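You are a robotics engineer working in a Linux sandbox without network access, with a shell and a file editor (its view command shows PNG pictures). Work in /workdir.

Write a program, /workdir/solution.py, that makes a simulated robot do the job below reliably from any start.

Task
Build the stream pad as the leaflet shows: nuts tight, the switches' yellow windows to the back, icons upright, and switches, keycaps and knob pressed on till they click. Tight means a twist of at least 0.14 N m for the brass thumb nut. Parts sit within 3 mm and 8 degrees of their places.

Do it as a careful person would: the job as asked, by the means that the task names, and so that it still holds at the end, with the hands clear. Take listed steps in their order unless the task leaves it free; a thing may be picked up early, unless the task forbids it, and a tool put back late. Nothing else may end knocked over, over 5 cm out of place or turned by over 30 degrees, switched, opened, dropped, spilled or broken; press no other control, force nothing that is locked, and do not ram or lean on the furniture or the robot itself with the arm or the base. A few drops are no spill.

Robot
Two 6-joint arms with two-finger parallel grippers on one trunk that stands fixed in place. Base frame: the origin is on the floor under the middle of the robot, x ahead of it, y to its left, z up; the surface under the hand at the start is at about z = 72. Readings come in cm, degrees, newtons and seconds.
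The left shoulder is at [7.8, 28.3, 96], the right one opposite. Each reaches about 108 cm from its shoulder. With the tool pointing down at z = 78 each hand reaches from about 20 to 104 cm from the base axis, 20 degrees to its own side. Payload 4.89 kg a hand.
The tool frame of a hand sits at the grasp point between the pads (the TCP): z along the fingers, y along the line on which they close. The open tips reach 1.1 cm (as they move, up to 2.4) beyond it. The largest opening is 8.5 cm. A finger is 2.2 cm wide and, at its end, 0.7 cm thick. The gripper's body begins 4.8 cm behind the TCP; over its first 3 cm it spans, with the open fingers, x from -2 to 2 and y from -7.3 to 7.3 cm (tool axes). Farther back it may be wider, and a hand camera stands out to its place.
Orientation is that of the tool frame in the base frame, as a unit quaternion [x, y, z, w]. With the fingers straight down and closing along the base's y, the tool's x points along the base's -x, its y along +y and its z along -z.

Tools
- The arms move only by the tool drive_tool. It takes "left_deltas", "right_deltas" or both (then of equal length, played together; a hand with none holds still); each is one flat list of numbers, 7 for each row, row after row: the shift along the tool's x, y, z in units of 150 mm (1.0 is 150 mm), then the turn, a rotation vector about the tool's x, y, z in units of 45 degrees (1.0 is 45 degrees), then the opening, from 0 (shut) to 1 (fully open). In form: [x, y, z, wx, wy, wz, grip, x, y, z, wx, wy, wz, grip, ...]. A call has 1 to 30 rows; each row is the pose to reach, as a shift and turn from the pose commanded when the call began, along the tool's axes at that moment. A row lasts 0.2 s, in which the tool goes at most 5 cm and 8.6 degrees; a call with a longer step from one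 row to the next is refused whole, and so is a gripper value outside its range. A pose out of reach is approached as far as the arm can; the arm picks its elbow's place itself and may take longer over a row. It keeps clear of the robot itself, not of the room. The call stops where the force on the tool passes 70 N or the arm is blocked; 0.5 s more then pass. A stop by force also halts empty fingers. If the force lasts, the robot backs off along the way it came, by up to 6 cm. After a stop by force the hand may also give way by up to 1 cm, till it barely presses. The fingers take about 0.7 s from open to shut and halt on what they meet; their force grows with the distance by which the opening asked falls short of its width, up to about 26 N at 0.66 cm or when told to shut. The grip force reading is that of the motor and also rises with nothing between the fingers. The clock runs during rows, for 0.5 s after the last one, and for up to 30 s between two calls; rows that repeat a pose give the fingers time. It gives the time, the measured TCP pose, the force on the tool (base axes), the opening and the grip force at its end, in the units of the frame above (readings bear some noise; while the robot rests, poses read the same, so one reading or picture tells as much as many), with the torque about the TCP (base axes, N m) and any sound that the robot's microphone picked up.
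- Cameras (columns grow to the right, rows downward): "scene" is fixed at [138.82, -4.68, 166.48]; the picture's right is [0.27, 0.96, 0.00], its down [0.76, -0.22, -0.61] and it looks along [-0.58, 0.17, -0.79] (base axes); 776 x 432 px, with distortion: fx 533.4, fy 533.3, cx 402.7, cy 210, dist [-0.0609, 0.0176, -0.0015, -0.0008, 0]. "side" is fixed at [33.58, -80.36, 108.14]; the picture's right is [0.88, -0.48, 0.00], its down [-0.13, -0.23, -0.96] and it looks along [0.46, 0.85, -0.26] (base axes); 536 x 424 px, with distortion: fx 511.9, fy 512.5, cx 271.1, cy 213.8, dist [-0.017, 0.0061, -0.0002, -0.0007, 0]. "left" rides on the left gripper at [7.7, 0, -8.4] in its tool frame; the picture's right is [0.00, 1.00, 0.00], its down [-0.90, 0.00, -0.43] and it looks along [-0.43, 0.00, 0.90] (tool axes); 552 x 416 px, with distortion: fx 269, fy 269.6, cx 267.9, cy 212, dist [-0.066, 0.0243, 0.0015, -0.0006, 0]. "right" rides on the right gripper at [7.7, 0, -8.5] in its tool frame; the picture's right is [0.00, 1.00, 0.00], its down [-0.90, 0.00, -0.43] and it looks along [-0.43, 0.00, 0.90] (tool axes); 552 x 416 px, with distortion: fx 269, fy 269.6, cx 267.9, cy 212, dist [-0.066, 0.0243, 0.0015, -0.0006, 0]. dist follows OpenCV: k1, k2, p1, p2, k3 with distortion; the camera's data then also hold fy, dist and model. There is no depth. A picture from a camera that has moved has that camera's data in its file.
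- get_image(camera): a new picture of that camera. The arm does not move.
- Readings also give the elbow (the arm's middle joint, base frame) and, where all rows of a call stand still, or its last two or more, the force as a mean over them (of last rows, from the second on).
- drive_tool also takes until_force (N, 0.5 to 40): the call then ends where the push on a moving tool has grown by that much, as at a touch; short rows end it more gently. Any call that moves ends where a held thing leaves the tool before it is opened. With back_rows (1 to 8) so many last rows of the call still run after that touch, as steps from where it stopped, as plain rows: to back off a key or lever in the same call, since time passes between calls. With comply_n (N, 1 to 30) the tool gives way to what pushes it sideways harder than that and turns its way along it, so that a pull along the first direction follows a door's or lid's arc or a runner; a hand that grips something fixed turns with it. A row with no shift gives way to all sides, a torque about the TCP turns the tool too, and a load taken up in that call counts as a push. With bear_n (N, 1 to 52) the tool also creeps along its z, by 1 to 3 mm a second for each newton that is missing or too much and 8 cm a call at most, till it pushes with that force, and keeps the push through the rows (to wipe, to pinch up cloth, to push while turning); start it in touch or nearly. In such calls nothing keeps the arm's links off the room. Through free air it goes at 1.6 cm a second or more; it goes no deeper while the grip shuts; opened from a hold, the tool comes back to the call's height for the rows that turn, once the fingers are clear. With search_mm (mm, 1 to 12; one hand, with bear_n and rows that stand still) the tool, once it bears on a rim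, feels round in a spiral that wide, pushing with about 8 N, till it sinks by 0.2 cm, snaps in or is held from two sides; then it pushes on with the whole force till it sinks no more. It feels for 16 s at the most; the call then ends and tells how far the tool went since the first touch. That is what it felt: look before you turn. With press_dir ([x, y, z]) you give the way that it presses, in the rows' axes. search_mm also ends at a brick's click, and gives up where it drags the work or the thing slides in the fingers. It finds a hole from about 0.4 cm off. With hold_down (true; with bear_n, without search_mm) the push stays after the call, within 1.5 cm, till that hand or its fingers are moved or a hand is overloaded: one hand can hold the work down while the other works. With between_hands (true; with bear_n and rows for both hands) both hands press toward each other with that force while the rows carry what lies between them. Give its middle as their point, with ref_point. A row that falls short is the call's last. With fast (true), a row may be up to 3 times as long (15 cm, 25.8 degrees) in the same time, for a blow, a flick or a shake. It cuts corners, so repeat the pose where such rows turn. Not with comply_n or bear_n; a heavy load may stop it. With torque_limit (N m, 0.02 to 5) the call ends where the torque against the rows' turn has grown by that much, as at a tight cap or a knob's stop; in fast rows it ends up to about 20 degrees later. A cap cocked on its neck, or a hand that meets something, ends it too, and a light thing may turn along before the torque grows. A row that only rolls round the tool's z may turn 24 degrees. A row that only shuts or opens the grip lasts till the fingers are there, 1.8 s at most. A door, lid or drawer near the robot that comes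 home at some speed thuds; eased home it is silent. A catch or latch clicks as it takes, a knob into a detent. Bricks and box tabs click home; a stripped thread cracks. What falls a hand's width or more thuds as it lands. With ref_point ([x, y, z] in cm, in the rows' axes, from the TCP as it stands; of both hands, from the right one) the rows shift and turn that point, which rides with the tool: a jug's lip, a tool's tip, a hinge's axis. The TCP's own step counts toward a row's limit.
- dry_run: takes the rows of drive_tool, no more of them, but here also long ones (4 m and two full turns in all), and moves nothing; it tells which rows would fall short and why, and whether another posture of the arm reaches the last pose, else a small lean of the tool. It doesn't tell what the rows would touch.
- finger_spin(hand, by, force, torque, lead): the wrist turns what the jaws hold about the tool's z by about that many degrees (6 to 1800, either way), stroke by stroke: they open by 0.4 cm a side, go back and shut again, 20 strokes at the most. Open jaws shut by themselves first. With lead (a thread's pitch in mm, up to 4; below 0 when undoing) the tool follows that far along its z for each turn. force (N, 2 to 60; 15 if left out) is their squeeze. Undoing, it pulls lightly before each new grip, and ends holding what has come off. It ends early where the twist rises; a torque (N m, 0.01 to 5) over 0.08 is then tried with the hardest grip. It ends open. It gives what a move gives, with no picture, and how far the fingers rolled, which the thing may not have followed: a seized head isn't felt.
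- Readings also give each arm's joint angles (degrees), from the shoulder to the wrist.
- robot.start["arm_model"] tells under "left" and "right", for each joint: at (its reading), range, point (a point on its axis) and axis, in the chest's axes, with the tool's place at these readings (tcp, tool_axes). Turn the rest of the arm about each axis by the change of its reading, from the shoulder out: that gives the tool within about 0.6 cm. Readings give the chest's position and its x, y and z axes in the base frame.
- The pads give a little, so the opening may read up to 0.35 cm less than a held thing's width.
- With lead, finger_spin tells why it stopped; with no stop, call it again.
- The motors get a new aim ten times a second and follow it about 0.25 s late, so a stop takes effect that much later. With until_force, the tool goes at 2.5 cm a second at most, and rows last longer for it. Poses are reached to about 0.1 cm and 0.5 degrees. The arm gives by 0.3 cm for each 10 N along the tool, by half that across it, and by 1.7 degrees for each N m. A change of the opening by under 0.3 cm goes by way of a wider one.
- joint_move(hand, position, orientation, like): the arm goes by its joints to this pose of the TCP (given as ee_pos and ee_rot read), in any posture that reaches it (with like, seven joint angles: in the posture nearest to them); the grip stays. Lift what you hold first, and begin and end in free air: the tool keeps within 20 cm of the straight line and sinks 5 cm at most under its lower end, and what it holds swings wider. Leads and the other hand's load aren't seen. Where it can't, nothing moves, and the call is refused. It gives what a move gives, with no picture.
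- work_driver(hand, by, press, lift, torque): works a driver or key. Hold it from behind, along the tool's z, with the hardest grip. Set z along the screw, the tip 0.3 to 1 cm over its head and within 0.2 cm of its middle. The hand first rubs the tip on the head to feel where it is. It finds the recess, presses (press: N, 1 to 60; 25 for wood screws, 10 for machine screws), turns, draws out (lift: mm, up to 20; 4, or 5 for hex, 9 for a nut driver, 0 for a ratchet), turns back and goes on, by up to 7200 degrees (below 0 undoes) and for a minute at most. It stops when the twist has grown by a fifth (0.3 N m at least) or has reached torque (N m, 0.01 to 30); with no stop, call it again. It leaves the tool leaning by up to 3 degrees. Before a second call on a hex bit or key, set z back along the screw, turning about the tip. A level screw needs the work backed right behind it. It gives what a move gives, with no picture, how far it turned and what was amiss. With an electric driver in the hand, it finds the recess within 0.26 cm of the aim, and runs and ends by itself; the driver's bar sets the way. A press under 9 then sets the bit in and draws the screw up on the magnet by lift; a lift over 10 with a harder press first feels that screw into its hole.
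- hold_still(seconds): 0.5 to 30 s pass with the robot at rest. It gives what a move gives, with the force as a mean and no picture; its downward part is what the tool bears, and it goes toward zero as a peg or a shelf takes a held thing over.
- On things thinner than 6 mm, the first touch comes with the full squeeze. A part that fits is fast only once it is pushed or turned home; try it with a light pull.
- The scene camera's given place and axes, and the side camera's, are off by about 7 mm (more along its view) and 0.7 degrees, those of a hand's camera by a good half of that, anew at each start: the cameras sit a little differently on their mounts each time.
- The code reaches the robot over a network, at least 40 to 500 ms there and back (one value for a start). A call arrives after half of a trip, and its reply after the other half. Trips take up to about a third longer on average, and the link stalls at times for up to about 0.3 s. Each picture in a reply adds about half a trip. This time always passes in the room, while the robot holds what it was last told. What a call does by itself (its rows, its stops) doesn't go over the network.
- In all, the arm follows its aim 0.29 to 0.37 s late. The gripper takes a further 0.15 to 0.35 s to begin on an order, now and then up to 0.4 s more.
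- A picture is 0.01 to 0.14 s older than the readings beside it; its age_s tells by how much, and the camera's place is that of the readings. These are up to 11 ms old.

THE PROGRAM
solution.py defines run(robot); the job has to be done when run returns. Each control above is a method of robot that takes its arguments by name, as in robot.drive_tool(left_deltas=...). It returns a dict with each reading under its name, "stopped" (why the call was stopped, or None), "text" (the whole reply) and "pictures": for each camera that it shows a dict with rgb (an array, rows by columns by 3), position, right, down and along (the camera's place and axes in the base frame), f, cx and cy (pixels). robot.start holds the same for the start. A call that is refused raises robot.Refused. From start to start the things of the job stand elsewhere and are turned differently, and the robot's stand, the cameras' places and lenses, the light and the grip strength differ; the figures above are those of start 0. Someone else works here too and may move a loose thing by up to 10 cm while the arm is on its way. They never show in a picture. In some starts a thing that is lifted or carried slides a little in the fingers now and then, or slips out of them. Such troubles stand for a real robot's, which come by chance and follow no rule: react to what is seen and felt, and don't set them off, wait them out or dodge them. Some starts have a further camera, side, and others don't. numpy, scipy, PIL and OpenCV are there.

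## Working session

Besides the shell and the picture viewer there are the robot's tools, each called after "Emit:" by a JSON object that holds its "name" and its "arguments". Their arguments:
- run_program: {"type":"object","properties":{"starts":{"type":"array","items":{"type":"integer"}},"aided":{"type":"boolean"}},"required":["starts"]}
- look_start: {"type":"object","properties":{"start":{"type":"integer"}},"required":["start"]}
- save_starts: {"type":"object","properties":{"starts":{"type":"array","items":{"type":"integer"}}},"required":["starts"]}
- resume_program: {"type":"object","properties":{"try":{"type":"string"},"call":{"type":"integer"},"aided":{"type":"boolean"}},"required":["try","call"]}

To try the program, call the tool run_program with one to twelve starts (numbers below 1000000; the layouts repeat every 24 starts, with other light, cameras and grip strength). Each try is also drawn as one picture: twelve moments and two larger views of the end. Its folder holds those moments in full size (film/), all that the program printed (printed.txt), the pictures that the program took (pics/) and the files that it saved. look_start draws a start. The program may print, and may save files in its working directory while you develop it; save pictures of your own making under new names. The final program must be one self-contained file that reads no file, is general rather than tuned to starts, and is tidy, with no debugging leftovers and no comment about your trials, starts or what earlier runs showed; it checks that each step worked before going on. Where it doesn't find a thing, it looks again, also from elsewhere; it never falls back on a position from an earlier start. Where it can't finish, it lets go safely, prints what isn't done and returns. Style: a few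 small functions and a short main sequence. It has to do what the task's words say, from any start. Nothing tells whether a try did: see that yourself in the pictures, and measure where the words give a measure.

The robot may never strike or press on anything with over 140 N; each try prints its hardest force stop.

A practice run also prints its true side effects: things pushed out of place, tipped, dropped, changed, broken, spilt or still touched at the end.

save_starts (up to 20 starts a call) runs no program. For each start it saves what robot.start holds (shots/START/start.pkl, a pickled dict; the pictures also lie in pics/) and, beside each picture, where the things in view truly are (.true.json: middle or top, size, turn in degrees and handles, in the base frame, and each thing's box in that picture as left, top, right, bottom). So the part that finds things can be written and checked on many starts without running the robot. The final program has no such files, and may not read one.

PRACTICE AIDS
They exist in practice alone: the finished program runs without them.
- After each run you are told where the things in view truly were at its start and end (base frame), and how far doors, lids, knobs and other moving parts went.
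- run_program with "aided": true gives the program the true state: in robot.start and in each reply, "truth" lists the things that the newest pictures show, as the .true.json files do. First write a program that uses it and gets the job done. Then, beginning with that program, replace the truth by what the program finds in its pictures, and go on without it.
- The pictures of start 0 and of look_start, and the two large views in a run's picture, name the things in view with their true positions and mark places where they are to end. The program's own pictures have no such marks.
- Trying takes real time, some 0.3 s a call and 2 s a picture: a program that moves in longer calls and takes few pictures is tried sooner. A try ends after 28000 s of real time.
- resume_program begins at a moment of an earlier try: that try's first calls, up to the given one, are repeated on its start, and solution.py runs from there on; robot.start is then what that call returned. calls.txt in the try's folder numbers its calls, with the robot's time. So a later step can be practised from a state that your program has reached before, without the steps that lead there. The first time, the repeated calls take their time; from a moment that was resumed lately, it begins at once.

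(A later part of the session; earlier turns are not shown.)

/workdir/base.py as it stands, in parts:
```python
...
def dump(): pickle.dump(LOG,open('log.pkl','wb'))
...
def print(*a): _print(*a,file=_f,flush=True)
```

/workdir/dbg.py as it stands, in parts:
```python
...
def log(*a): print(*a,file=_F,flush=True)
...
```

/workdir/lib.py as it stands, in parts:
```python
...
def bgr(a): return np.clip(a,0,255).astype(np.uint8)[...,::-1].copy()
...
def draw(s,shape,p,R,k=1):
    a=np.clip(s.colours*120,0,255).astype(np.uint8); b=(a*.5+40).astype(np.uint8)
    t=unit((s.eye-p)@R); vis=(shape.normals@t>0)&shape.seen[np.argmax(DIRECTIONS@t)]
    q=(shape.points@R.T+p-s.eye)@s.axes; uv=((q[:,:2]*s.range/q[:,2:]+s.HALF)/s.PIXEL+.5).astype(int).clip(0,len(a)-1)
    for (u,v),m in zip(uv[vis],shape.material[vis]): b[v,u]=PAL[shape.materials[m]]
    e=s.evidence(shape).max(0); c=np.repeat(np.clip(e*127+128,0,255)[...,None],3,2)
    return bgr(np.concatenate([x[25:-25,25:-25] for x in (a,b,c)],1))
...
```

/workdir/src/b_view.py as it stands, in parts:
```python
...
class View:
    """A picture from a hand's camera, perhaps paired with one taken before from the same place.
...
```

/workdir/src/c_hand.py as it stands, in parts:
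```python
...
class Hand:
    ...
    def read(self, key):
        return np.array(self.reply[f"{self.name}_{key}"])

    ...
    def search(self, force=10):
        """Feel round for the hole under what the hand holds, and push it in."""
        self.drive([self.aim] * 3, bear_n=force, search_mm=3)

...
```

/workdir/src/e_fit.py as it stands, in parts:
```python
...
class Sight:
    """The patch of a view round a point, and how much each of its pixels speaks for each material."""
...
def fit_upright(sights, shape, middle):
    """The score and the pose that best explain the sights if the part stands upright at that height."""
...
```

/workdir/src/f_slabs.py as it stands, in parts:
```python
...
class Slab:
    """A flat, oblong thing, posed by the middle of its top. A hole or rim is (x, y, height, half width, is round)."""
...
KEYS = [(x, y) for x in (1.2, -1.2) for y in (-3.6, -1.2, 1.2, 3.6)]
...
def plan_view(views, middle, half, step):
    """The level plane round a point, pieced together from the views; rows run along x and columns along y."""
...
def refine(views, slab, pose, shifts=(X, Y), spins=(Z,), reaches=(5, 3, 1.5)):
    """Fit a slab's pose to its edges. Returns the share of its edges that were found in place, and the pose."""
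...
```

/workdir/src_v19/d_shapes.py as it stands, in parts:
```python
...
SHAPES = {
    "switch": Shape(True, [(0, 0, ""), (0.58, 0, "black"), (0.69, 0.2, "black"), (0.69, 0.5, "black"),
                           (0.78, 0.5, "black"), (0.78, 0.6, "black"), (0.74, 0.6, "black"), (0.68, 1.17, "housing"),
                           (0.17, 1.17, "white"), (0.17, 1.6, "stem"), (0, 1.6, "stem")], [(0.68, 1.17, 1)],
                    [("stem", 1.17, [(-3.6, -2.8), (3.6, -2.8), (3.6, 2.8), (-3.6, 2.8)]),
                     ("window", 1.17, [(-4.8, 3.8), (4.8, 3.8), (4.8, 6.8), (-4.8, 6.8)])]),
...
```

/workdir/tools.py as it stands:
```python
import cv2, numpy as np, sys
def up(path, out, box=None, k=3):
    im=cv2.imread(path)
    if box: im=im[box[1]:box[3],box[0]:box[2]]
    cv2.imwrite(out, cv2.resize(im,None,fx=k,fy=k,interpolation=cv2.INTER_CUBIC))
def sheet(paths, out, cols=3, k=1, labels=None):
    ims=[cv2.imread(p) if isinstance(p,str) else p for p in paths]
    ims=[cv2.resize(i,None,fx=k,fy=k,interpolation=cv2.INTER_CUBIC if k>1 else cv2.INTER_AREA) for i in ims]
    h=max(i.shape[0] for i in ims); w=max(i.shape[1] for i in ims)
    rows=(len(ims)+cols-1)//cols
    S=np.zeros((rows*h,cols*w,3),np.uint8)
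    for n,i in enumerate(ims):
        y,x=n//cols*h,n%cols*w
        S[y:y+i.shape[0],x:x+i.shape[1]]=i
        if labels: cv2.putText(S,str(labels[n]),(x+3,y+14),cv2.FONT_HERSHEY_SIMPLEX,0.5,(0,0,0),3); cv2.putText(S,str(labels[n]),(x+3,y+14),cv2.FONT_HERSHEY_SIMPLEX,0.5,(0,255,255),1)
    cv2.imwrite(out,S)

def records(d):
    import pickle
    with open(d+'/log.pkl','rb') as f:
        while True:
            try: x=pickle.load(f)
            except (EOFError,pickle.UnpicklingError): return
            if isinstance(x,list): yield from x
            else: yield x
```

```bash
cd /workdir && awk '/===== blue/{f=1} /===== pink/{f=0} f' runs/024_start20/log.txt | grep -a '!' | grep -av '! locate\|! pad' | cut -c1-170 | sed -n '1,75p'
```

```text
! ===== blue (-1.2, 1.2)
! checkpoint 1006
1007 ! l t1684  [78.58 13.95 80.05] F [-0.3  0.   0.5] w 8.5 
! found blue [78.57 14.44 73.34] tilt 0 yaw -89 score 3.2
1011 ! l t1689  [78.43 14.47 79.03] F [-0.9  0.   0.6] w 3.09 
1014 ! l t1692 {'until_force': 4} [78.54 14.51 76.12] F [-0.2  0.4  0. ] w 3.09 
1017 ! l t1695  [78.53 14.51 76.22] F [-1.6  1.1  3.9] w 0.01 
1018 ! l t1697  [78.61 14.51 76.26] F [ 2.1 -0.5  3.8] w 0.96 
! TROUBLE the grip missed [78.56 14.48 78.98]
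1020 ! l t1700  [70.71  5.41 83.18] F [-0.5 -0.3 -0.4] w 8.5 
! change [79.68 14.42 73.57] 0.41
! newcomer blue [79.21 14.44 73.26] tilt 2 score 1.4
1027 ! r t1709  [ 82.12 -24.15  82.84] F [0.8 0.5 1.2] w 8.53 
! change [ 81.63 -32.44  73.15] 0.84
! newcomer switch [ 81.63 -32.44  73.15] tilt 0 score 0.0
! bring in right [0.   0.   2.09] 3.16 tool y z [ 1.    0.    0.   -0.    0.5  -0.87] end 0 room 0.43
1033 ! r t1717  [ 81.75 -33.25  78.11] F [0.3 0.3 0. ] w 3.19 
1036 ! r t1721 {'until_force': 4} [ 81.57 -33.52  75.09] F [-0.4  0.1  0.4] w 3.19 
1041 ! r t1726  [ 81.49 -33.51  74.91] F [-0.1 -0.3  0.5] w 0.0 
1042 ! r t1727  [ 81.49 -33.51  74.92] F [-0.2 -1.3 -0.1] w 1.0 
! TROUBLE the grip missed [ 81.6  -33.52  77.85]
! change [79.7  14.43 73.57] 0.39
! newcomer blue [79.24 14.44 73.27] tilt 3 score 1.3
1053 ! r t1743  [ 82.14 -24.08  82.92] F [0.4 0.6 0.5] w 8.53 
! change [ 81.63 -32.44  73.15] 0.84
! newcomer switch [ 81.63 -32.44  73.15] tilt 0 score 0.0
! bring in right [0.   0.   2.09] 3.16 tool y z [-1.    0.    0.    0.    0.5  -0.87] end 0 room 0.43
1059 ! r t1750  [ 81.73 -33.25  78.26] F [ 0.8 -0.5  0. ] w 3.16 
1062 ! r t1754 {'until_force': 4} [ 81.56 -33.55  75.02] F [ 0.8  0.4 -0.2] w 3.16 
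1065 ! r t1757  [ 81.57 -33.5   74.96] F [0.2 0.4 0.4] w 0.0 
1066 ! r t1759  [ 81.57 -33.5   74.96] F [ 0.  -0.6  0.1] w 1.02 
! TROUBLE the grip missed [ 81.61 -33.46  77.93]
! change [79.69 14.44 73.57] 0.38
! newcomer blue [79.2  14.44 73.3 ] tilt 2 score 1.3
1077 ! r t1776  [ 81.98 -24.15  82.84] F [ 0.1  0.5 -0.5] w 8.5 
! change [ 81.63 -32.44  73.15] 0.84
! newcomer switch [ 81.63 -32.44  73.15] tilt 0 score 0.0
! bring in right [0.35 0.   2.09] 3.16 tool y z [-1.    0.    0.    0.    0.5  -0.87] end 0 room 0.50
1083 ! r t1783  [ 81.67 -32.93  78.43] F [-0.3 -0.1 -0.4] w 3.18 
1086 ! r t1787 {'until_force': 4} [ 81.56 -33.22  75.25] F [-0.3  0.8  0.4] w 3.18 
1090 ! r t1791  [ 81.52 -33.21  75.17] F [-0.6 -0.8 -0.6] w 0.0 
1091 ! r t1794  [ 81.52 -33.21  75.17] F [ 0.1 -0.6  0.4] w 0.98 
! TROUBLE the grip missed [ 81.58 -33.19  78.27]
! change [79.7  14.47 73.57] 0.39
! newcomer blue [79.21 14.41 73.33] tilt 4 score 1.2
1102 ! r t1809  [ 82.03 -24.32  82.8 ] F [ 0.5 -0.4 -0.5] w 8.51 
! change [ 81.63 -32.44  73.15] 0.85
! newcomer switch [ 81.63 -32.44  73.15] tilt 0 score 0.0
! bring in right [0.35 0.   2.34] 3.16 tool y z [ 1.    0.    0.   -0.    0.5  -0.87] end 0 room 0.47
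1108 ! r t1817  [ 81.84 -33.69  78.15] F [-0.3 -1.  -1.1] w 3.2 
1111 ! r t1821 {'until_force': 4} [ 81.52 -33.89  75.04] F [0.7 0.6 0.4] w 3.2 
1114 ! r t1825  [ 81.54 -33.86  75.03] F [-0.7 -1.  -0.1] w 0.0 
1115 ! r t1826  [ 81.54 -33.86  75.03] F [ 0.7  0.3 -0.3] w 1.02 
! TROUBLE the grip missed [ 81.58 -33.88  78.11]
! change [79.68 14.44 73.57] 0.41
! newcomer blue [79.23 14.45 73.24] tilt 2 score 1.4
1126 ! r t1842  [ 82.07 -24.08  82.87] F [0.1 1.1 0.5] w 8.51 
! change [ 81.63 -32.44  73.15] 0.84
! newcomer switch [ 81.63 -32.44  73.15] tilt 0 score 0.0
! change [ 90.03 -34.24  73.15] 0.71
! newcomer switch [ 90.03 -34.24  73.15] tilt 0 score 0.0
! change [ 92.19 -19.84  74.25] 0.58
! newcomer switch [ 92.19 -19.84  74.25] tilt 0 score 0.0
! change [ 92.19 -13.96  75.35] 0.39
! newcomer switch [ 92.19 -13.96  75.35] tilt 0 score 0.0
! found blue [79.08 14.53 73.34] tilt 0 yaw -92 score 3.3
1155 ! l t1881  [78.98 14.61 79.06] F [-0.2 -0.5 -0.7] w 3.13 
1159 ! l t1885 {'until_force': 4} [79.02 14.49 76.17] F [ 0.6  0.3 -0.2] w 3.13 
1161 ! l t1887  [79.06 14.63 76.05] F [-0.6  0.2  0.5] w 1.52 
! hold 0.00 1.86 1.86
1170 ! l t1898 {'until_force': 2.5} [69.83  7.77 79.3 ] F [-0.1 -0.2  0.1] w 1.5 
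! height [-0.01  0.    0.28] 0
1171 ! l t1899  [69.83  7.78 79.3 ] F [ 1.2  0.1 -0.1] w 1.96 
1173 ! l t1902  [70.79  5.46 83.17] F [ 0.1  0.7 -0.2] w 8.45 
! sits blue 3.13 [0.03 0.01 0.  ] 1
```

```bash
cd /workdir && for d in runs/024_start*; do grep -a '! change\|! newcomer\|! bring in\|TROUBLE\|! found' $d/log.txt | awk -v d=${d: -2} '/! change/{c=$NF} /! newcomer/{n=$0; next} /! bring in/{ if(n!="") {print d, c, n, "room", $NF}} {n=""}'; done | cut -c1-120; python3 - <<'E'
import re,glob
for d in sorted(glob.glob('/workdir/runs/024_start*')):
    L=open(d+'/log.txt',errors='ignore').read().split('\n'); out=[]
    for i,l in enumerate(L):
        m=re.match(r'! found (\w+) \[(.*?)\] tilt 0',l)
        if m and m[1] not in('switch','nut','knob') and 'bring in' not in L[i+1]:
            zc=float(m[2].split()[2]); prev=None
            for k in L[i+1:i+16]:
                q=re.search(r"t\d+ (\{.*\})? ?\[(.*?)\] F \[(.*?)\] w ([\d.]+)",k)
                if not q: continue
                z=float(q[2].split()[2]); w=float(q[4])
                if w<1.9 and prev: out.append('%s %.2f>%.2f w%.2f'%(m[1][:2],zc+.475-(prev-2.44),zc+.475-(z-2.44),w)); break
                prev=z
    print(d[-2:],' | '.join(out))
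E
```

```text
13 0.93 ! newcomer nut [70.29 15.38 73.95] tilt 91 score 3.1 room 0.36
13 0.79 ! newcomer green [80.6   5.08 74.  ] tilt 61 score 1.7 room 0.39
15 0.56 ! newcomer switch [79.94 13.94 75.85] tilt 1 score 1.8 room 0.54
19 0.74 ! newcomer switch [65.63 -0.5  73.56] tilt 7 score 2.7 room 0.33
19 0.95 ! newcomer green [75.78  6.05 73.33] tilt 4 score 2.8 room 0.33
19 0.88 ! newcomer blue [69.92 -2.13 76.33] tilt 1 score 3.2 room -0.14
19 0.38 ! newcomer green [69.92 -0.09 76.4 ] tilt 18 score 0.8 room 0.06
19 0.69 ! newcomer switch [69.88  0.27 75.53] tilt 5 score 1.9 room -0.14
19 0.59 ! newcomer switch [69.82  0.69 74.65] tilt 4 score 1.1 room -0.27
19 0.59 ! newcomer switch [69.82  0.7  74.69] tilt 3 score 1.1 room -0.22
19 0.58 ! newcomer switch [69.82  0.69 74.72] tilt 4 score 1.1 room -0.19
19 0.57 ! newcomer switch [69.82  0.7  74.66] tilt 3 score 1.1 room -0.25
20 0.77 ! newcomer switch [66.31  2.54 73.65] tilt 3 score 2.8 room 0.22
20 0.43 ! newcomer switch [72.32  6.44 76.49] tilt 22 score 1.0 room 0.38
20 0.84 ! newcomer switch [ 81.63 -32.44  73.15] tilt 0 score 0.0 room 0.43
20 0.84 ! newcomer switch [ 81.63 -32.44  73.15] tilt 0 score 0.0 room 0.43
20 0.84 ! newcomer switch [ 81.63 -32.44  73.15] tilt 0 score 0.0 room 0.50
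20 0.85 ! newcomer switch [ 81.63 -32.44  73.15] tilt 0 score 0.0 room 0.47
21 0.64 ! newcomer switch [70.75 -3.29 73.65] tilt 72 score 1.7 room 0.64
21 0.94 ! newcomer blue [70.75 -7.88 73.33] tilt 3 score 3.0 room 0.54
23 0.5 ! newcomer switch [74.9   2.53 75.72] tilt 51 score 1.4 room 0.24
23 0.54 ! newcomer switch [75.53  2.28 75.93] tilt 2 score 1.6 room 0.04
23 0.38 ! newcomer switch [78.94 -9.48 73.68] tilt 97 score 1.2 room 0.63
23 0.95 ! newcomer green [71.06  2.59 73.37] tilt 2 score 3.0 room 0.34
24 0.63 ! newcomer switch [81.59 10.76 73.63] tilt 2 score 1.9 room 0.54
24 0.45 ! newcomer switch [76.9   2.85 75.44] tilt 101 score 1.6 room 0.36
24 0.82 ! newcomer yellow [78.55 -1.06 75.85] tilt 99 score 2.3 room 0.08
24 0.83 ! newcomer purple [78.54  8.45 75.56] tilt 3 score 2.7 room 0.51
13 ye 0.47>0.47 w1.61 | or 0.24>0.28 w1.57 | re 0.25>0.24 w1.51 | pu 0.35>0.35 w1.57 | gr 0.38>0.38 w1.57 | gr 0.25>0.25 w1.54 | bl 0.19>0.16 w1.50 | pi 0.46>0.46 w1.59
14 
15 ye 0.33>0.32 w1.56 | or 0.27>0.27 w1.50 | re 0.28>0.29 w1.52 | pu 0.31>0.31 w1.58 | gr 0.27>0.24 w1.49 | gr 0.28>0.28 w1.51 | gr 0.29>0.25 w1.51 | bl 0.32>0.32 w1.56 | bl 0.15>0.03 w0.00 | bl 0.18>0.03 w0.01 | bl 0.18>0.11 w1.50 | pi 0.34>0.31 w1.55
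16 
17 ye 0.41>0.39 w1.55 | or 0.35>0.35 w1.55 | re 0.42>0.42 w1.59 | pu 0.23>0.21 w1.53 | gr 0.28>0.27 w1.52 | gr 0.22>0.22 w1.54 | bl 0.22>0.19 w1.51 | pi 0.41>0.41 w1.57
18 ye 0.38>0.38 w1.54 | or 0.38>0.38 w1.57 | re 0.27>0.27 w1.51 | pu 0.32>0.32 w1.52 | pu 0.24>0.24 w1.49 | gr 0.32>0.30 w1.55 | bl 0.27>0.27 w1.52 | pi 0.44>0.44 w1.56
19 ye 0.34>0.34 w1.55 | or 0.37>0.37 w1.55 | re 0.43>0.44 w1.58 | pu 0.36>0.34 w1.57 | gr 0.39>0.39 w1.54 | gr 0.26>0.25 w1.53 | bl 0.18>0.18 w1.49 | bl 0.16>0.22 w1.50
20 ye 0.30>0.28 w1.56 | or 0.34>0.33 w1.51 | re 0.31>0.30 w1.59 | pu 0.33>0.27 w1.53 | gr 0.38>0.38 w1.55 | bl 0.11>0.03 w0.01 | bl 0.21>0.20 w1.52 | pi 0.35>0.33 w1.54
21 ye 0.50>0.47 w1.62 | or 0.36>0.37 w1.53 | re 0.34>0.31 w1.52 | pu 0.41>0.40 w1.56 | gr 0.43>0.42 w1.61 | bl 0.25>0.23 w1.52 | bl 0.26>0.22 w1.51 | pi 0.47>0.48 w1.56
22 
23 ye 0.44>0.43 w1.60 | or 0.23>0.19 w1.51 | re 0.31>0.31 w1.53 | pu 0.44>0.44 w1.59 | gr 0.45>0.45 w1.60 | gr 0.23>0.23 w1.52 | bl 0.27>0.17 w1.48 | pi 0.39>0.39 w1.55
24 ye 0.25>0.23 w1.52 | ye 0.41>0.42 w1.56 | or 0.25>0.22 w1.54 | re 0.41>0.08 w0.00 | re 0.35>0.35 w1.54 | pu 0.31>0.31 w1.51 | pu 0.22>0.20 w1.51 | gr 0.36>0.36 w1.57 | bl 0.25>0.23 w1.54 | pi 0.22>0.21 w1.50 | pi 0.22>0.06 w0.00 | pi 0.31>0.31 w1.57
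```

```bash
cd /workdir && awk '/===== knob/{f=1} f' runs/024_start23/log.txt | grep -a '!' | grep -av '! locate\|! pad\|change\|newcomer' | cut -c1-170 | sed -n '1,48p'; for d in runs/024_start*; do echo ${d: -2} $(awk '/===== knob/{f=1} f' $d/log.txt | grep -a '! height\|! pressed' | sed 's/! //' | cut -c1-70); done
```

```text
! ===== knob (1.2, -3.6)
! checkpoint 1033
1036 ! r t1663  [ 65.13 -26.97  80.2 ] F [-0.7 -0.5 -0.1] w 8.52 
! found knob [ 65.08 -26.42  73.69] tilt 0 yaw 14 score 3.0
1040 ! r t1668  [ 64.73 -26.59  79.66] F [-0.5  1.5  0.3] w 3.22 
1044 ! r t1671 {'until_force': 4} [ 64.83 -26.38  76.49] F [ 0.5 -0.8 -0.4] w 3.22 
1047 ! r t1674  [ 65.02 -26.45  76.44] F [ 0.  -0.6 -0.8] w 1.83 
! hold -0.05 0.45 0.45
1056 ! r t1685 {'until_force': 2.5} [77.22 -2.01 79.82] F [-0.9 -0.6  0.4] w 1.83 STOP
! height [0.02 0.12 1.06] 0
1060 ! r t1689 {'until_force': 2.5} [77.36 -2.07 79.84] F [-0.7  0.   0.3] w 1.83 STOP
! height [0.16 0.06 1.08] 0
1066 ! r t1695 {'until_force': 2.5} [77.05 -2.19 79.83] F [-0.1  1.1  0.6] w 1.83 STOP
! height [-0.15 -0.06  1.07] 0
1072 ! r t1701 {'until_force': 2.5} [77.24 -1.87 79.87] F [ 0.3  0.9 -0.2] w 1.83 STOP
! height [0.04 0.26 1.11] 0
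1078 ! r t1708 {'until_force': 2.5} [77.16 -2.28 79.87] F [-0.5 -0.2  0.9] w 1.83 STOP
! height [-0.04 -0.15  1.11] 0
! height [-0.04 -0.14  1.4 ] 0
! trouble while holding: the knob won't go in
1084 ! r t1716 {'until_force': 2} [ 75.66 -13.55  76.42] F [0.7 0.3 0.2] w 1.83 STOP
1085 ! r t1717  [ 75.66 -13.55  76.42] F [ 0.3 -0.2 -0.1] w 3.37 
! TROUBLE the knob won't go in [ 75.69 -13.45  79.45]
1089 ! l t1724  [75.38  0.19 83.16] F [-0.1  0.1  0. ] w 8.53 
1096 ! r t1734  [ 86.87 -29.7   82.56] F [-0.4 -0.5  0.7] w 8.54 
! found knob [ 75.71 -13.58  73.69] tilt 0 yaw -163 score 2.6
1126 ! r t1774  [ 75.74 -13.58  79.47] F [0.1 0.1 0.1] w 3.24 
1129 ! r t1777 {'until_force': 4} [ 75.63 -13.58  76.56] F [ 0.8  0.2 -0.6] w 3.24 
1132 ! r t1781  [ 75.62 -13.58  76.36] F [0.1 1.3 0.7] w 1.82 
! hold 0.00 0.58 0.58
1141 ! r t1790 {'until_force': 2.5} [77.13 -2.09 79.44] F [-0.9 -0.2  0.2] w 1.82 STOP
! height [-0.02  0.05  0.75] 0
1142 ! r t1791  [77.13 -2.09 79.44] F [-0.8 -0.3 -0.1] w 2.23 
! sits knob 1.47 [-0.14  0.15  0.  ] 0
1152 ! l t1804  [76.67 -2.01 81.33] F [0. 0. 0.] w 0.0 
1155 ! l t1808 {'until_force': 8} [77.09 -2.32 79.29] F [0.  0.8 0.3] w 0.0 STOP heard: snap
! pressed knob (1.2, -3.6) 8 [-0.06 -0.15 -0.49] unlatched 0
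! Z end unlatched 0 [('pad', -0.1, 0.1, 75.4, 0, -91), ('pla', -0.1, 0.2, 74.8, 0, -91), ('swi', -0.1, 0.1, 75.1, 0, -91), ('bra', -0.2, -6.9, 75.8, 0, -29), ('bra', 0.1,
! wall 3190 cpu 95
13 height [ 0.02 -0.09 0.69] 0
14
15 height [-0.04 -0.01 0.75] 0 pressed knob (1.2, -3.6) 8 [ 0. 0.03 -0.48] unlatched 0
16
17 height [-0. -0.03 0.64] 0 pressed knob (1.2, -3.6) 8 [ 0.01 0.02 -0.53] unlatched 0
18 height [0.02 0.03 1.11] 0 height [0.16 0.06 1.08] 0 height [-0.08 -0.11 0.65] 0 pressed knob (1.2, -3.6) 8 [ 0.04 0.1 -0.51] unlatched 0
19
20 height [-0.01 -0.06 0.71] 0 pressed knob (1.2, -3.6) 8 [-0.03 -0. -0.52] unlatched 0
21 height [ 0.05 -0. 1.07] 0 height [0.13 0.03 1.08] 0 height [-0.12 0.01 0.74] 0 pressed knob (1.2, -3.6) 8 [ 0.03 -0.14 -0.52] unlatched 0
22
23 height [0.02 0.12 1.06] 0 height [0.16 0.06 1.08] 0 height [-0.15 -0.06 1.07] 0 height [0.04 0.26 1.11] 0 height [-0.04 -0.15 1.11] 0 height [-0.04 -0.14 1.4 ] 0 height [-0.02 0.05 0.75] 0 pressed knob (1.2, -3.6) 8 [-0.06 -0.15 -0.49] unlatched 0
24 height [-0.03 0.02 0.99] 0 height [0.1 0.04 0.78] 0 pressed knob (1.2, -3.6) 8 [-0.14 0.09 -0.56] unlatched 0
```

```bash
cd /workdir && python3 - <<'E'
import re,glob,collections,numpy as np
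S=collections.defaultdict(list);H=collections.defaultdict(list);P=collections.defaultdict(list);pad=[];LO=collections.defaultdict(list)
for d in sorted(glob.glob('/workdir/runs/024_start*')):
    job=None
    for l in open(d+'/log.txt',errors='ignore'):
        if '=====' in l: job=l.split()[2]; job=job if job in('nut','switch','knob') else 'cap'
        m=re.match(r'! sits (\w+) ([-\d.]+) \[(.*?)\] (\d+)',l)
        if m: S[m[1]].append([float(m[2]),np.hypot(*map(float,m[3].split()[:2])),float(m[4])])
        m=re.match(r'! height \[(.*?)\] ',l)
        if m: H[job].append(float(m[1].split()[2]))
        m=re.match(r'! pressed (\w+) \(.*?\) (\d+) \[(.*?)\]',l)
        if m: P[m[1] if m[1] in('switch','knob') else 'cap',m[2]].append(float(m[3].split()[2]))
        m=re.match(r'! pad ([\d.]+)',l)
        if m: pad.append(float(m[1]))
        m=re.match(r'! locate ([\d.]+) \[(.*?)\]',l)
        if m and d[-2:] not in('14','16','22'): LO[round(float(m[2].split()[2])-.0,0) if job else round(float(m[2].split()[2]),1),bool(job)].append(float(m[1]))
for k,v in S.items(): v=np.array(v); print('sits',k,len(v),'min',v.min(0).round(2),'max',v.max(0).round(2))
for k,v in H.items(): print('height',k,np.percentile(v,[0,5,50,90,95,100]).round(2),len(v))
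for k,v in P.items(): print('press',k,len(v),np.percentile(v,[0,50,100]).round(2))
print('pad',np.percentile(pad,[0,1,5,50,100]))
for k,v in sorted(LO.items()): print('locate',k,len(v),np.percentile(v,[0,5,50,100]).round(2))
E
grep -ah "finger_spin\|'torque'" runs/024_start*/log.txt | sed 's/.*w [0-9.]* //' | cut -c1-150 | sort | uniq -c | sort -rn | head
```

```text
sits switch 63 min [1.13 0.   0.  ] max [1.94 0.05 2.  ]
sits yellow 9 min [2.67 0.01 0.  ] max [3.16 0.04 1.  ]
sits orange 9 min [2.52 0.03 0.  ] max [3.08 0.06 1.  ]
sits red 9 min [2.56 0.02 0.  ] max [2.9  0.07 1.  ]
sits purple 9 min [2.82 0.   0.  ] max [3.16 0.05 1.  ]
sits green 9 min [2.49 0.01 0.  ] max [3.08 0.06 1.  ]
sits blue 9 min [2.72 0.01 0.  ] max [ 3.13  0.05 15.  ]
sits pink 8 min [2.92 0.01 0.  ] max [3.26 0.04 1.  ]
sits knob 7 min [1.04 0.1  0.  ] max [1.47 0.21 0.  ]
height nut [0.37 0.37 0.48 1.25 1.26 1.26] 26
height switch [0.12 0.15 0.24 0.28 0.28 0.29] 63
height cap [0.11 0.16 0.23 0.28 0.29 0.3 ] 62
height knob [0.64 0.65 1.06 1.11 1.14 1.4 ] 19
press ('switch', '8') 65 [-0.29 -0.22 -0.04]
press ('cap', '8') 61 [-0.27 -0.2  -0.15]
press ('knob', '8') 7 [-0.56 -0.52 -0.48]
press ('switch', '15') 2 [-0.08 -0.08 -0.07]
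press ('switch', '24') 2 [-0.12 -0.12 -0.11]
pad [0.43   0.4888 0.55   0.79   0.98  ]
locate (73.6, False) 1 [0.93 0.93 0.93 0.93]
locate (74.0, False) 19 [0.   0.73 0.94 0.98]
locate (74.0, True) 228 [0.37 0.43 0.52 0.7 ]
locate (74.2, False) 9 [0.59 0.59 0.67 0.72]
locate (74.4, False) 12 [0.5  0.51 0.59 0.65]
locate (74.5, False) 25 [0.47 0.49 0.59 0.69]
locate (74.6, False) 8 [0.66 0.67 0.74 0.83]
locate (74.7, False) 1 [0.76 0.76 0.76 0.76]
locate (74.9, False) 5 [0.47 0.47 0.52 0.61]
locate (75.0, False) 4 [0.53 0.53 0.53 0.57]
locate (75.1, False) 9 [0.9  0.9  0.91 0.93]
     16  fingers rolled: 900.0 strokes: 6
      8  fingers rolled: 1040.0 strokes: 7
      5  fingers rolled: 1050.0 strokes: 7
      4 STOP fingers rolled: 241.0 strokes: 4 stopped: the twist at the wrist rose to the torque asked for
      3 STOP fingers rolled: 237.0 strokes: 4 stopped: the twist at the wrist rose to the torque asked for
      3 STOP fingers rolled: 202.0 strokes: 4 stopped: the twist at the wrist rose to the torque asked for
      3  fingers rolled: 1060.0 strokes: 7
      2 STOP fingers rolled: 263.0 strokes: 4 stopped: the twist at the wrist rose to the torque asked for
      2 STOP fingers rolled: 242.0 strokes: 4 stopped: the twist at the wrist rose to the torque asked for
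      2  fingers rolled: 910.0 strokes: 6
```

```bash
cd /workdir && grep -ah '! sits knob\|! sits blue.* 15$' runs/024_start*/log.txt; cat > t35.py <<'E'
from lib import *
import glob
ims=[]
for d in ['15','18','21','23','24']:
    d='runs/024_start'+d; pics=[]; 
    for l in records(d):
        if l['tag']=='state': M=l['mounts']
        if 'pic' in l: pics=pics[-2:]+[l]
        if l['tag']=='sits' and l['kind']=='knob':
            V=[View(p['pic'],M[p['cam']]) for p in pics]; p,R=l['seat']; S=[Sight(v,p) for v in V]
            sc,pl,ax=fit_upright(S,SHAPES['knob'],p); print(d,sc,pl-p)
            ims+=[draw(s,SHAPES['knob'],p,R) for s in S]
sheet(ims,'tmp/a.png',3,2)
E
OMP_NUM_THREADS=1 python3 t35.py
```

```text
! sits knob 1.13 [-0.18  0.01  0.  ] 0
! sits knob 1.28 [-0.1   0.09  0.  ] 0
! sits knob 1.30 [-0.12 -0.05  0.  ] 0
! sits knob 1.44 [-0.1   0.01  0.  ] 0
! sits knob 1.04 [-0.16 -0.02  0.  ] 0
! sits knob 1.47 [-0.14  0.15  0.  ] 0
! sits blue 2.78 [ 0.03 -0.04  0.  ] 15
! sits knob 1.17 [-0.02  0.15  0.  ] 0
runs/024_start15 1.3172837 [-0.18 -0.    0.  ]
runs/024_start18 1.1050407 [-0.12 -0.05  0.  ]
runs/024_start21 0.96297663 [-0.17 -0.03  0.  ]
runs/024_start23 1.7112904 [-0.15  0.13  0.  ]
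runs/024_start24 1.3212944 [-0.01  0.15  0.  ]
```

View /workdir/tmp/a.png

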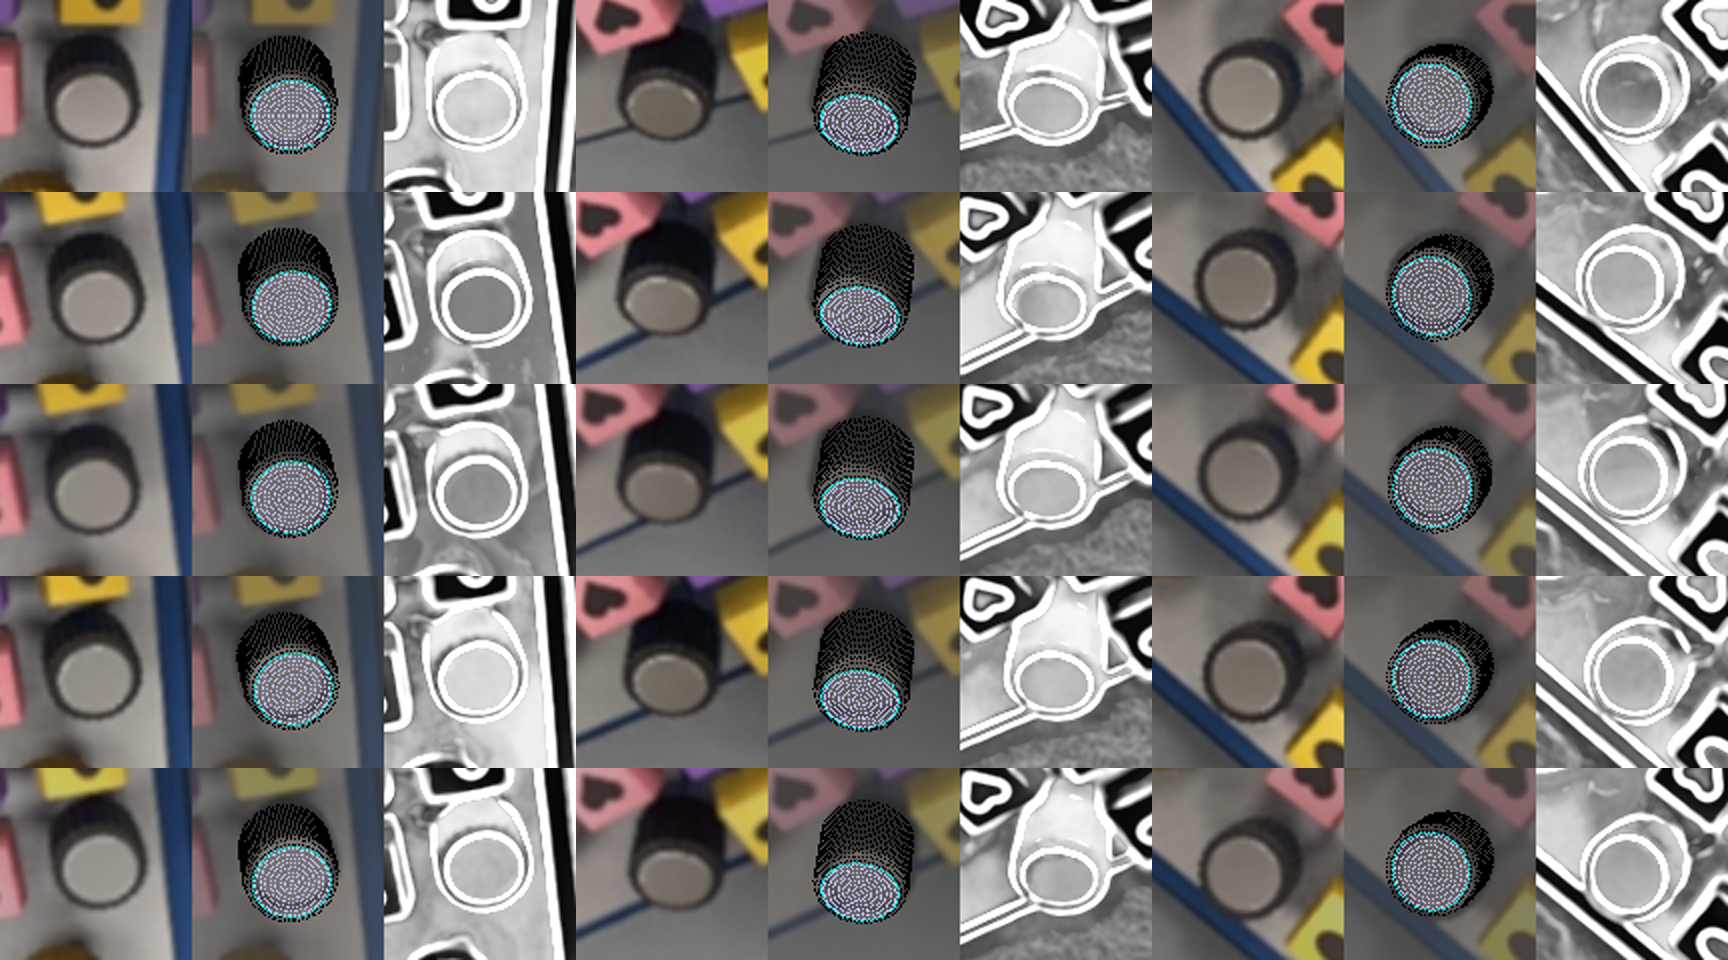

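```bash
cd /workdir && cat > t35.py <<'E'
from lib import *
import glob,re
disc_=Slab((0.01,0.01,0),0,(1,1,1),[])
def ring(r):
    s=copy.copy(disc_); a=np.radians(np.arange(0,360,10)); s.points=np.c_[r*np.cos(a),r*np.sin(a),0*a]; s.directions=np.c_[-np.sin(a),np.cos(a),0*a]; return s
def fit(V,top):
    best=max(((refine(V,ring(r),(top+dz*Z,np.eye(3)),(X,Y,Z),(Z,),(3,2,1.5)),r) for r in (.68,.72,.76) for dz in (0,-.2,-.4)),key=lambda f:f[0][0]); return round(best[0][0],2),best[1],best[0][1][0]-top
ims=[];K=[]
for d in ['13','15','17','18','20','21','23','24']:
    d='runs/024_start'+d; pics=[]; txt=open(d+'/log.txt',errors='ignore').read()
    found={int(m[1]):np.array(m[2].split(),float) for m in re.finditer(r'(\d+) pic \w+\n! found knob \[(.*?)\] tilt 0',txt)}
    for l in records(d):
        if l['tag']=='state': M=l['mounts']
        if 'pic' in l:
            pics=pics[-2:]+[l]
            if l['n'] in found:
                V=[View(p['pic'],M[p['cam']]) for p in pics[-2:]]; p=found[l['n']]; print(d,'board',fit(V,p+.85*Z)); K.append((p,[(q['pic'],M[q['cam']]) for q in pics[-2:]]))
                ims+=[draw(Sight(v,p),SHAPES['knob'],p,np.eye(3)) for v in V]
        if l['tag']=='sits' and l['kind']=='knob':
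            V=[View(p['pic'],M[p['cam']]) for p in pics]; p,R=l['seat']
            print(d,'seat',fit(V,p+.85*Z))
pickle.dump(K,open('tmp/knobs.pkl','wb'))
sheet(ims[:16],'tmp/a.png',4,1.6)
E
OMP_NUM_THREADS=1 python3 t35.py
```

```text
runs/024_start13 board (np.float64(0.96), 0.72, array([-0.03,  0.01,  0.08]))
runs/024_start15 board (np.float64(1.0), 0.72, array([ 0.02,  0.  , -0.09]))
runs/024_start15 board (np.float64(1.0), 0.72, array([ 0.  , -0.01, -0.08]))
runs/024_start15 seat (np.float64(0.92), 0.72, array([-0.09, -0.06, -0.41]))
runs/024_start17 board (np.float64(0.93), 0.76, array([-0.04, -0.  ,  0.03]))
runs/024_start17 seat (np.float64(0.99), 0.72, array([-0.03,  0.01, -0.35]))
runs/024_start18 board (np.float64(1.0), 0.72, array([-0.03,  0.01,  0.1 ]))
runs/024_start18 seat (np.float64(0.94), 0.72, array([-0.05, -0.14, -0.38]))
runs/024_start20 board (np.float64(0.83), 0.76, array([-0.06, -0.02,  0.15]))
runs/024_start20 seat (np.float64(0.73), 0.72, array([-0.04, -0.03, -0.34]))
runs/024_start21 board (np.float64(1.0), 0.72, array([ 0.02, -0.01, -0.17]))
runs/024_start21 seat (np.float64(0.92), 0.72, array([-0.1 , -0.11, -0.42]))
runs/024_start23 board (np.float64(1.0), 0.72, array([-0.01,  0.  ,  0.04]))
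runs/024_start23 board (np.float64(1.0), 0.72, array([-0.01,  0.  ,  0.01]))
runs/024_start23 seat (np.float64(0.93), 0.72, array([-0.08,  0.08, -0.33]))
runs/024_start24 board (np.float64(0.99), 0.72, array([-0.01,  0.01,  0.02]))
runs/024_start24 seat (np.float64(0.9), 0.72, array([ 0.06,  0.09, -0.38]))
```

View /workdir/tmp/a.png

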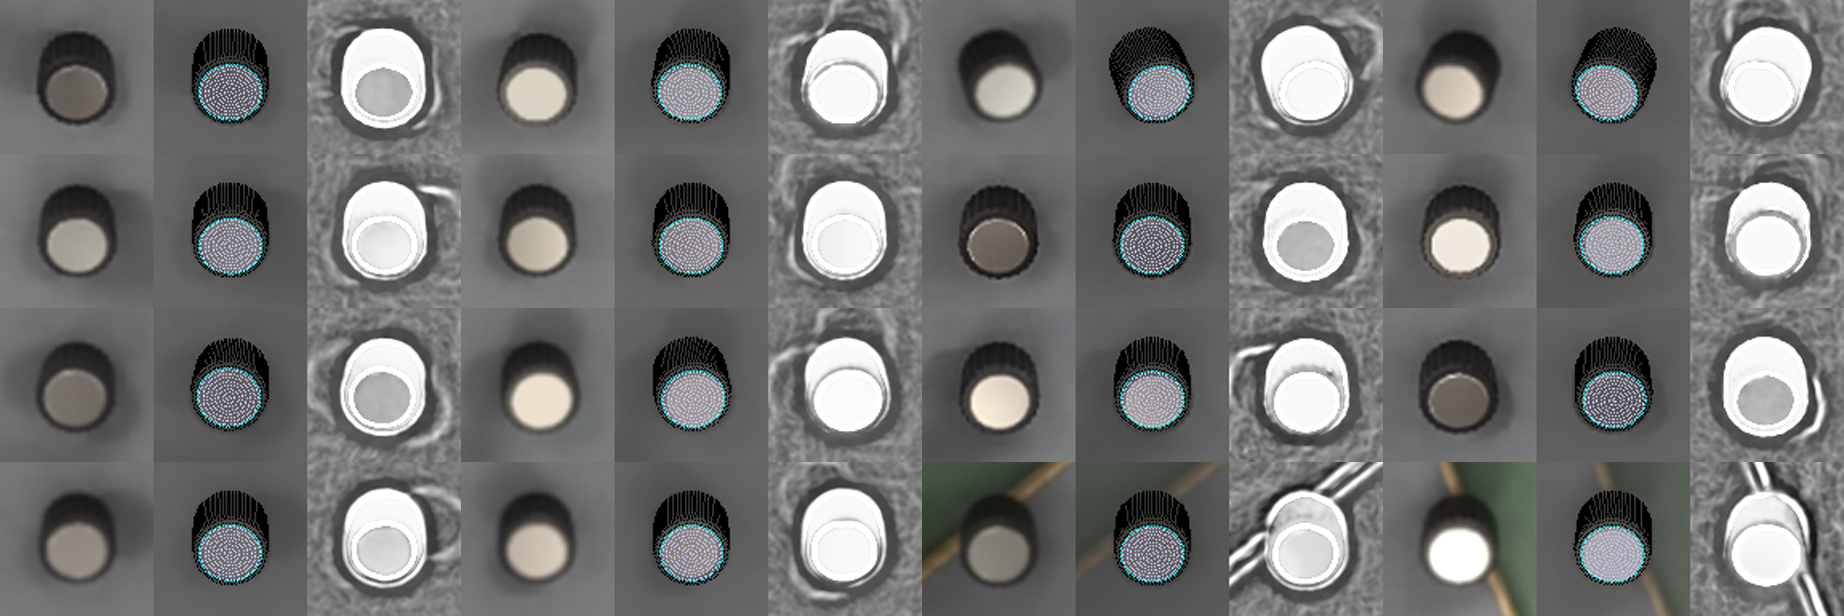

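```bash
cd /workdir && grep -a '! sits blue.* 15$' runs/024_start*/log.txt; grep -ah '! sits blue' runs/024_start*/log.txt | awk '{print $NF}' | tr '\n' ' '; cat > t36.py <<'E'
from lib import *
import glob,re,sys
ims=[];lab=[]
for d in sys.argv[1:]:
    pics=[];n=0
    for l in records(d):
        if l['tag']=='state': M=l['mounts']
        if 'pic' in l: pics=pics[-2:]+[l]
        if l['tag']=='sits' and l['kind'] in('blue','knob'):
            V=[View(p['pic'],M[p['cam']]) for p in pics]; p,R=l['seat']
            c=p-R@(*(KEYS[6] if l['kind']=='blue' else KEYS[0]),0); c[2]=p[2]+(.475 if l['kind']=='blue' else .3)
            ims.append(bgr(plan_view(V[:1],c,(3.5,6),.03)[::-1,::-1]*120)); lab.append(d[-2:]+l['kind'])
sheet(ims,'tmp/a.png',4,1,lab)
E
OMP_NUM_THREADS=1 python3 t36.py runs/024_start{13,15,17,18,20,21,23,24}
```

```text
runs/024_start24/log.txt:! sits blue 2.78 [ 0.03 -0.04  0.  ] 15
1 0 1 0 0 1 0 0 15 
```

View /workdir/tmp/a.png

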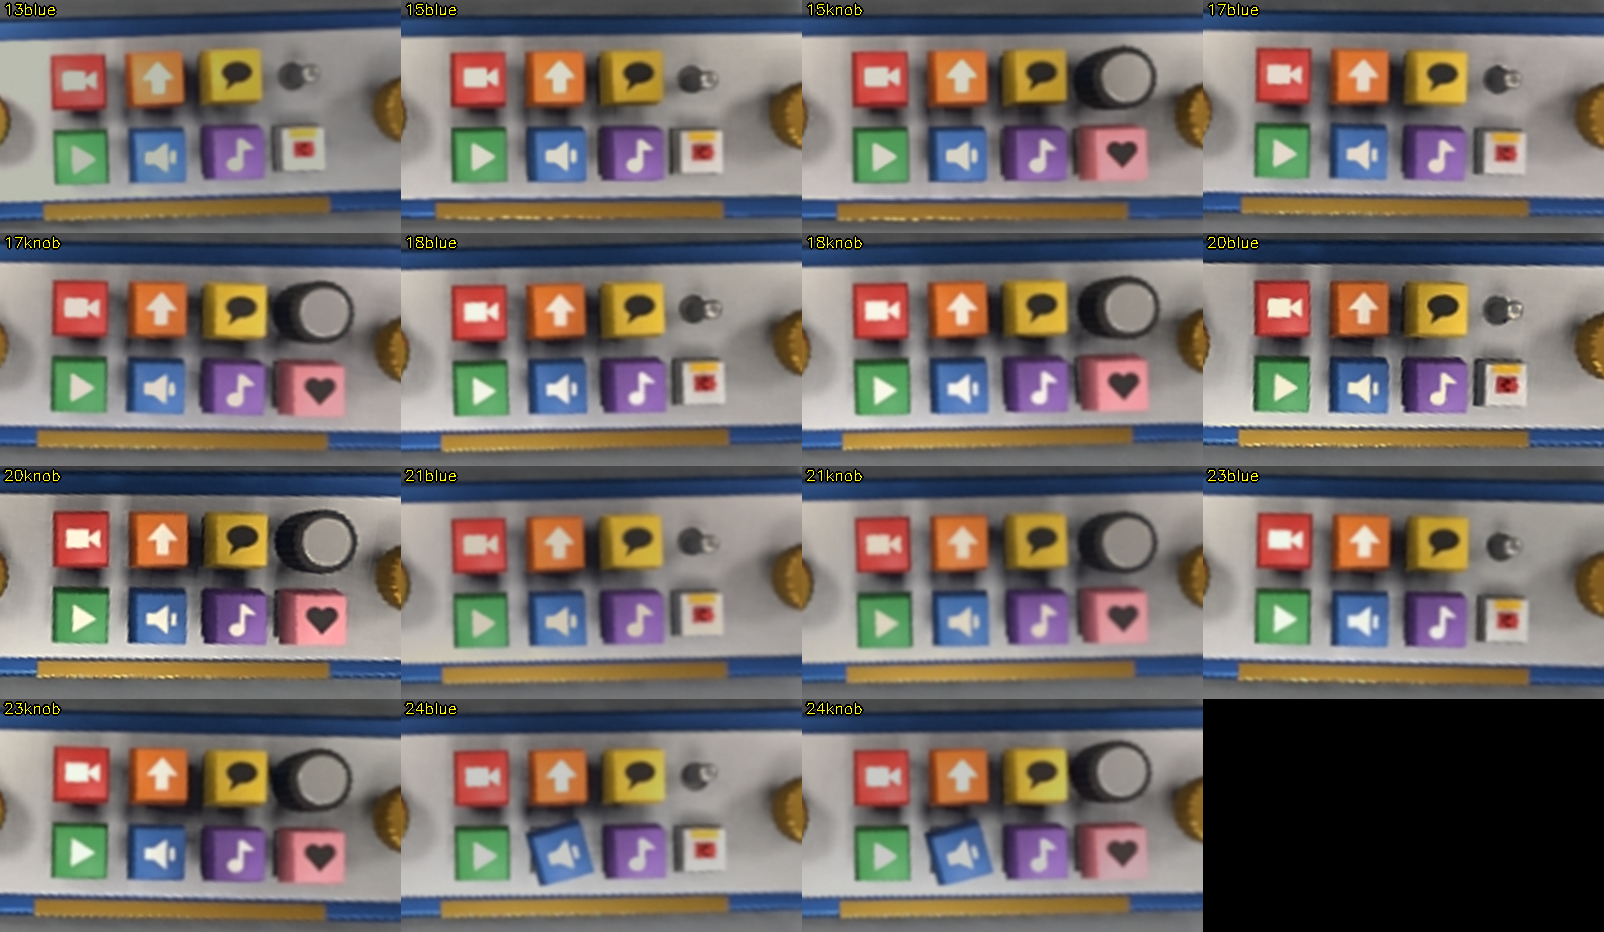

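```bash
cd /workdir && awk '/===== blue/{f=1} /===== pink/{f=0} f' runs/024_start24/log.txt | cut -c1-150 | head -48; cat > t37.py <<'E'
from lib import *
ims=[];lab=[]
for l in records('runs/024_start24'):
    if 'pic' in l and 1394<l['n']<1420:
        ims.append(bgr(l['pic']['rgb'][130:330,170:370])); lab.append(l['n'])
sheet(ims,'tmp/a.png',5,1.7,lab)
E
OMP_NUM_THREADS=1 python3 t37.py
```

```text
! ===== blue (-1.2, 1.2)
! checkpoint 1387
1388   l t2471  [74.94  5.2  82.92] F [-0.1 -0.1  1.2] w 0.01 
1389   l t2474  [56.2  50.26 98.03] F [-0.8 -0.2  0.4] w 0.01 
1390 ! r t2477  [86.33 -8.3  80.54] F [ 0.7 -0.1  1. ] w 8.54 
1391 pic right
1392   r t2481  [85.98 -7.49 80.62] F [ 0.9  0.2 -0.3] w 8.54 
1393 pic right
! found blue [85.2  -8.06 73.36] tilt 0 yaw 104 score 3.2
1394 ! r t2483  [85.86 -8.06 79.82] F [-0.4  0.4 -0.2] w 3.09 
1395   r t2484  [85.84 -8.06 78.54] F [ 0.  -0.2 -0.3] w 3.09 
1396   r t2485  [85.39 -8.14 78.  ] F [ 0.2  0.6 -0.1] w 3.09 
1397   r t2486  [85.3  -8.18 77.82] F [ 0.7 -0.3  0.5] w 3.09 
1398 pic right
1399 ! r t2489 {'until_force': 4} [85.4  -8.07 76.14] F [-0.2 -0.6  0.5] w 3.09 
1400   r t2490  [85.84 -8.14 76.79] F [-0.6  0.1 -0.2] w 3.09 
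1401   r t2491  [85.45 -8.13 76.17] F [ 0.4  0.3 -0.2] w 3.09 
1402   r t2492  [85.38 -8.12 76.02] F [0.6 1.1 0. ] w 3.09 
1403 ! r t2494  [85.38 -8.09 76.04] F [-1.1  0.5  0.5] w 1.54 
1404   r t2494  [85.92 -8.11 79.16] F [-0.8  0.4 -0.2] w 1.54 
1405   r t2496  [85.9  -8.2  83.58] F [ 0.   0.2 -0.4] w 1.54 
1406   r t2499  [75.41  2.78 83.39] F [ 0.1  0.4 -0.2] w 1.54 
1407   r t2500  [75.44  2.82 81.64] F [ 0.1 -0.2 -0.4] w 1.54 
1408 pic right
! hold -0.05 1.26 1.26
! pad 0.5 [-0.07 -0.07  0.  ] 0.14
1409   r t2502  [75.29  2.8  80.32] F [0.  0.1 0.4] w 1.54 
1410   r t2503  [75.15  2.64 79.8 ] F [-1.1  0.4 -0.2] w 1.54 
1411   r t2504  [74.95  2.54 79.57] F [ 0.4 -0.2 -0.9] w 1.54 
1412   r t2505  [75.04  2.63 79.7 ] F [ 0.7 -1.3  0.6] w 1.54 
1413 ! r t2507 {'until_force': 2.5} [75.03  2.53 79.27] F [-0.1  1.  -0.7] w 1.54 
! height [ 0.08 -0.09  0.27] 0
1414 ! r t2508  [75.03  2.53 79.27] F [ 0.8  0.3 -0.6] w 1.96 
1415   r t2510  [75.08  2.46 82.14] F [-0.5  0.5  0.3] w 1.96 
1416   r t2511  [75.02  2.52 83.41] F [1.5 1.5 0.1] w 1.96 
1417   r t2514  [ 56.58 -50.01  98.72] F [ 1.  -0.6  0.1] w 1.96 
1418 ! l t2517  [75.63  0.14 83.09] F [ 0.6 -0.4  0.3] w 8.52 
1419 pic left
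1420   l t2519  [74.95  2.1  83.2 ] F [-0.1  0.   0. ] w 8.52 
1421 pic left
1422   l t2521  [77.01  2.39 83.2 ] F [-0.6  0.3  0.6] w 8.52 
1423 pic left
! locate 0.52 [76.07  1.67 74.49] [0.  0.  1.1]
! pad 0.73 [ 0.02 -0.02  0.  ] 0.63
! sits blue 2.78 [ 0.03 -0.04  0.  ] 15
1424 ! l t2524  [74.95  2.83 81.31] F [-0.4  0.1 -0.5] w 0.0 
1425   l t2525  [74.85  2.71 80.19] F [0.7 0.6 1. ] w 0.0 
1426 ! l t2528 {'until_force': 8} [74.87  2.75 79.19] F [0.2 0.9 1.1] w 0.0 STOP heard: snap
```

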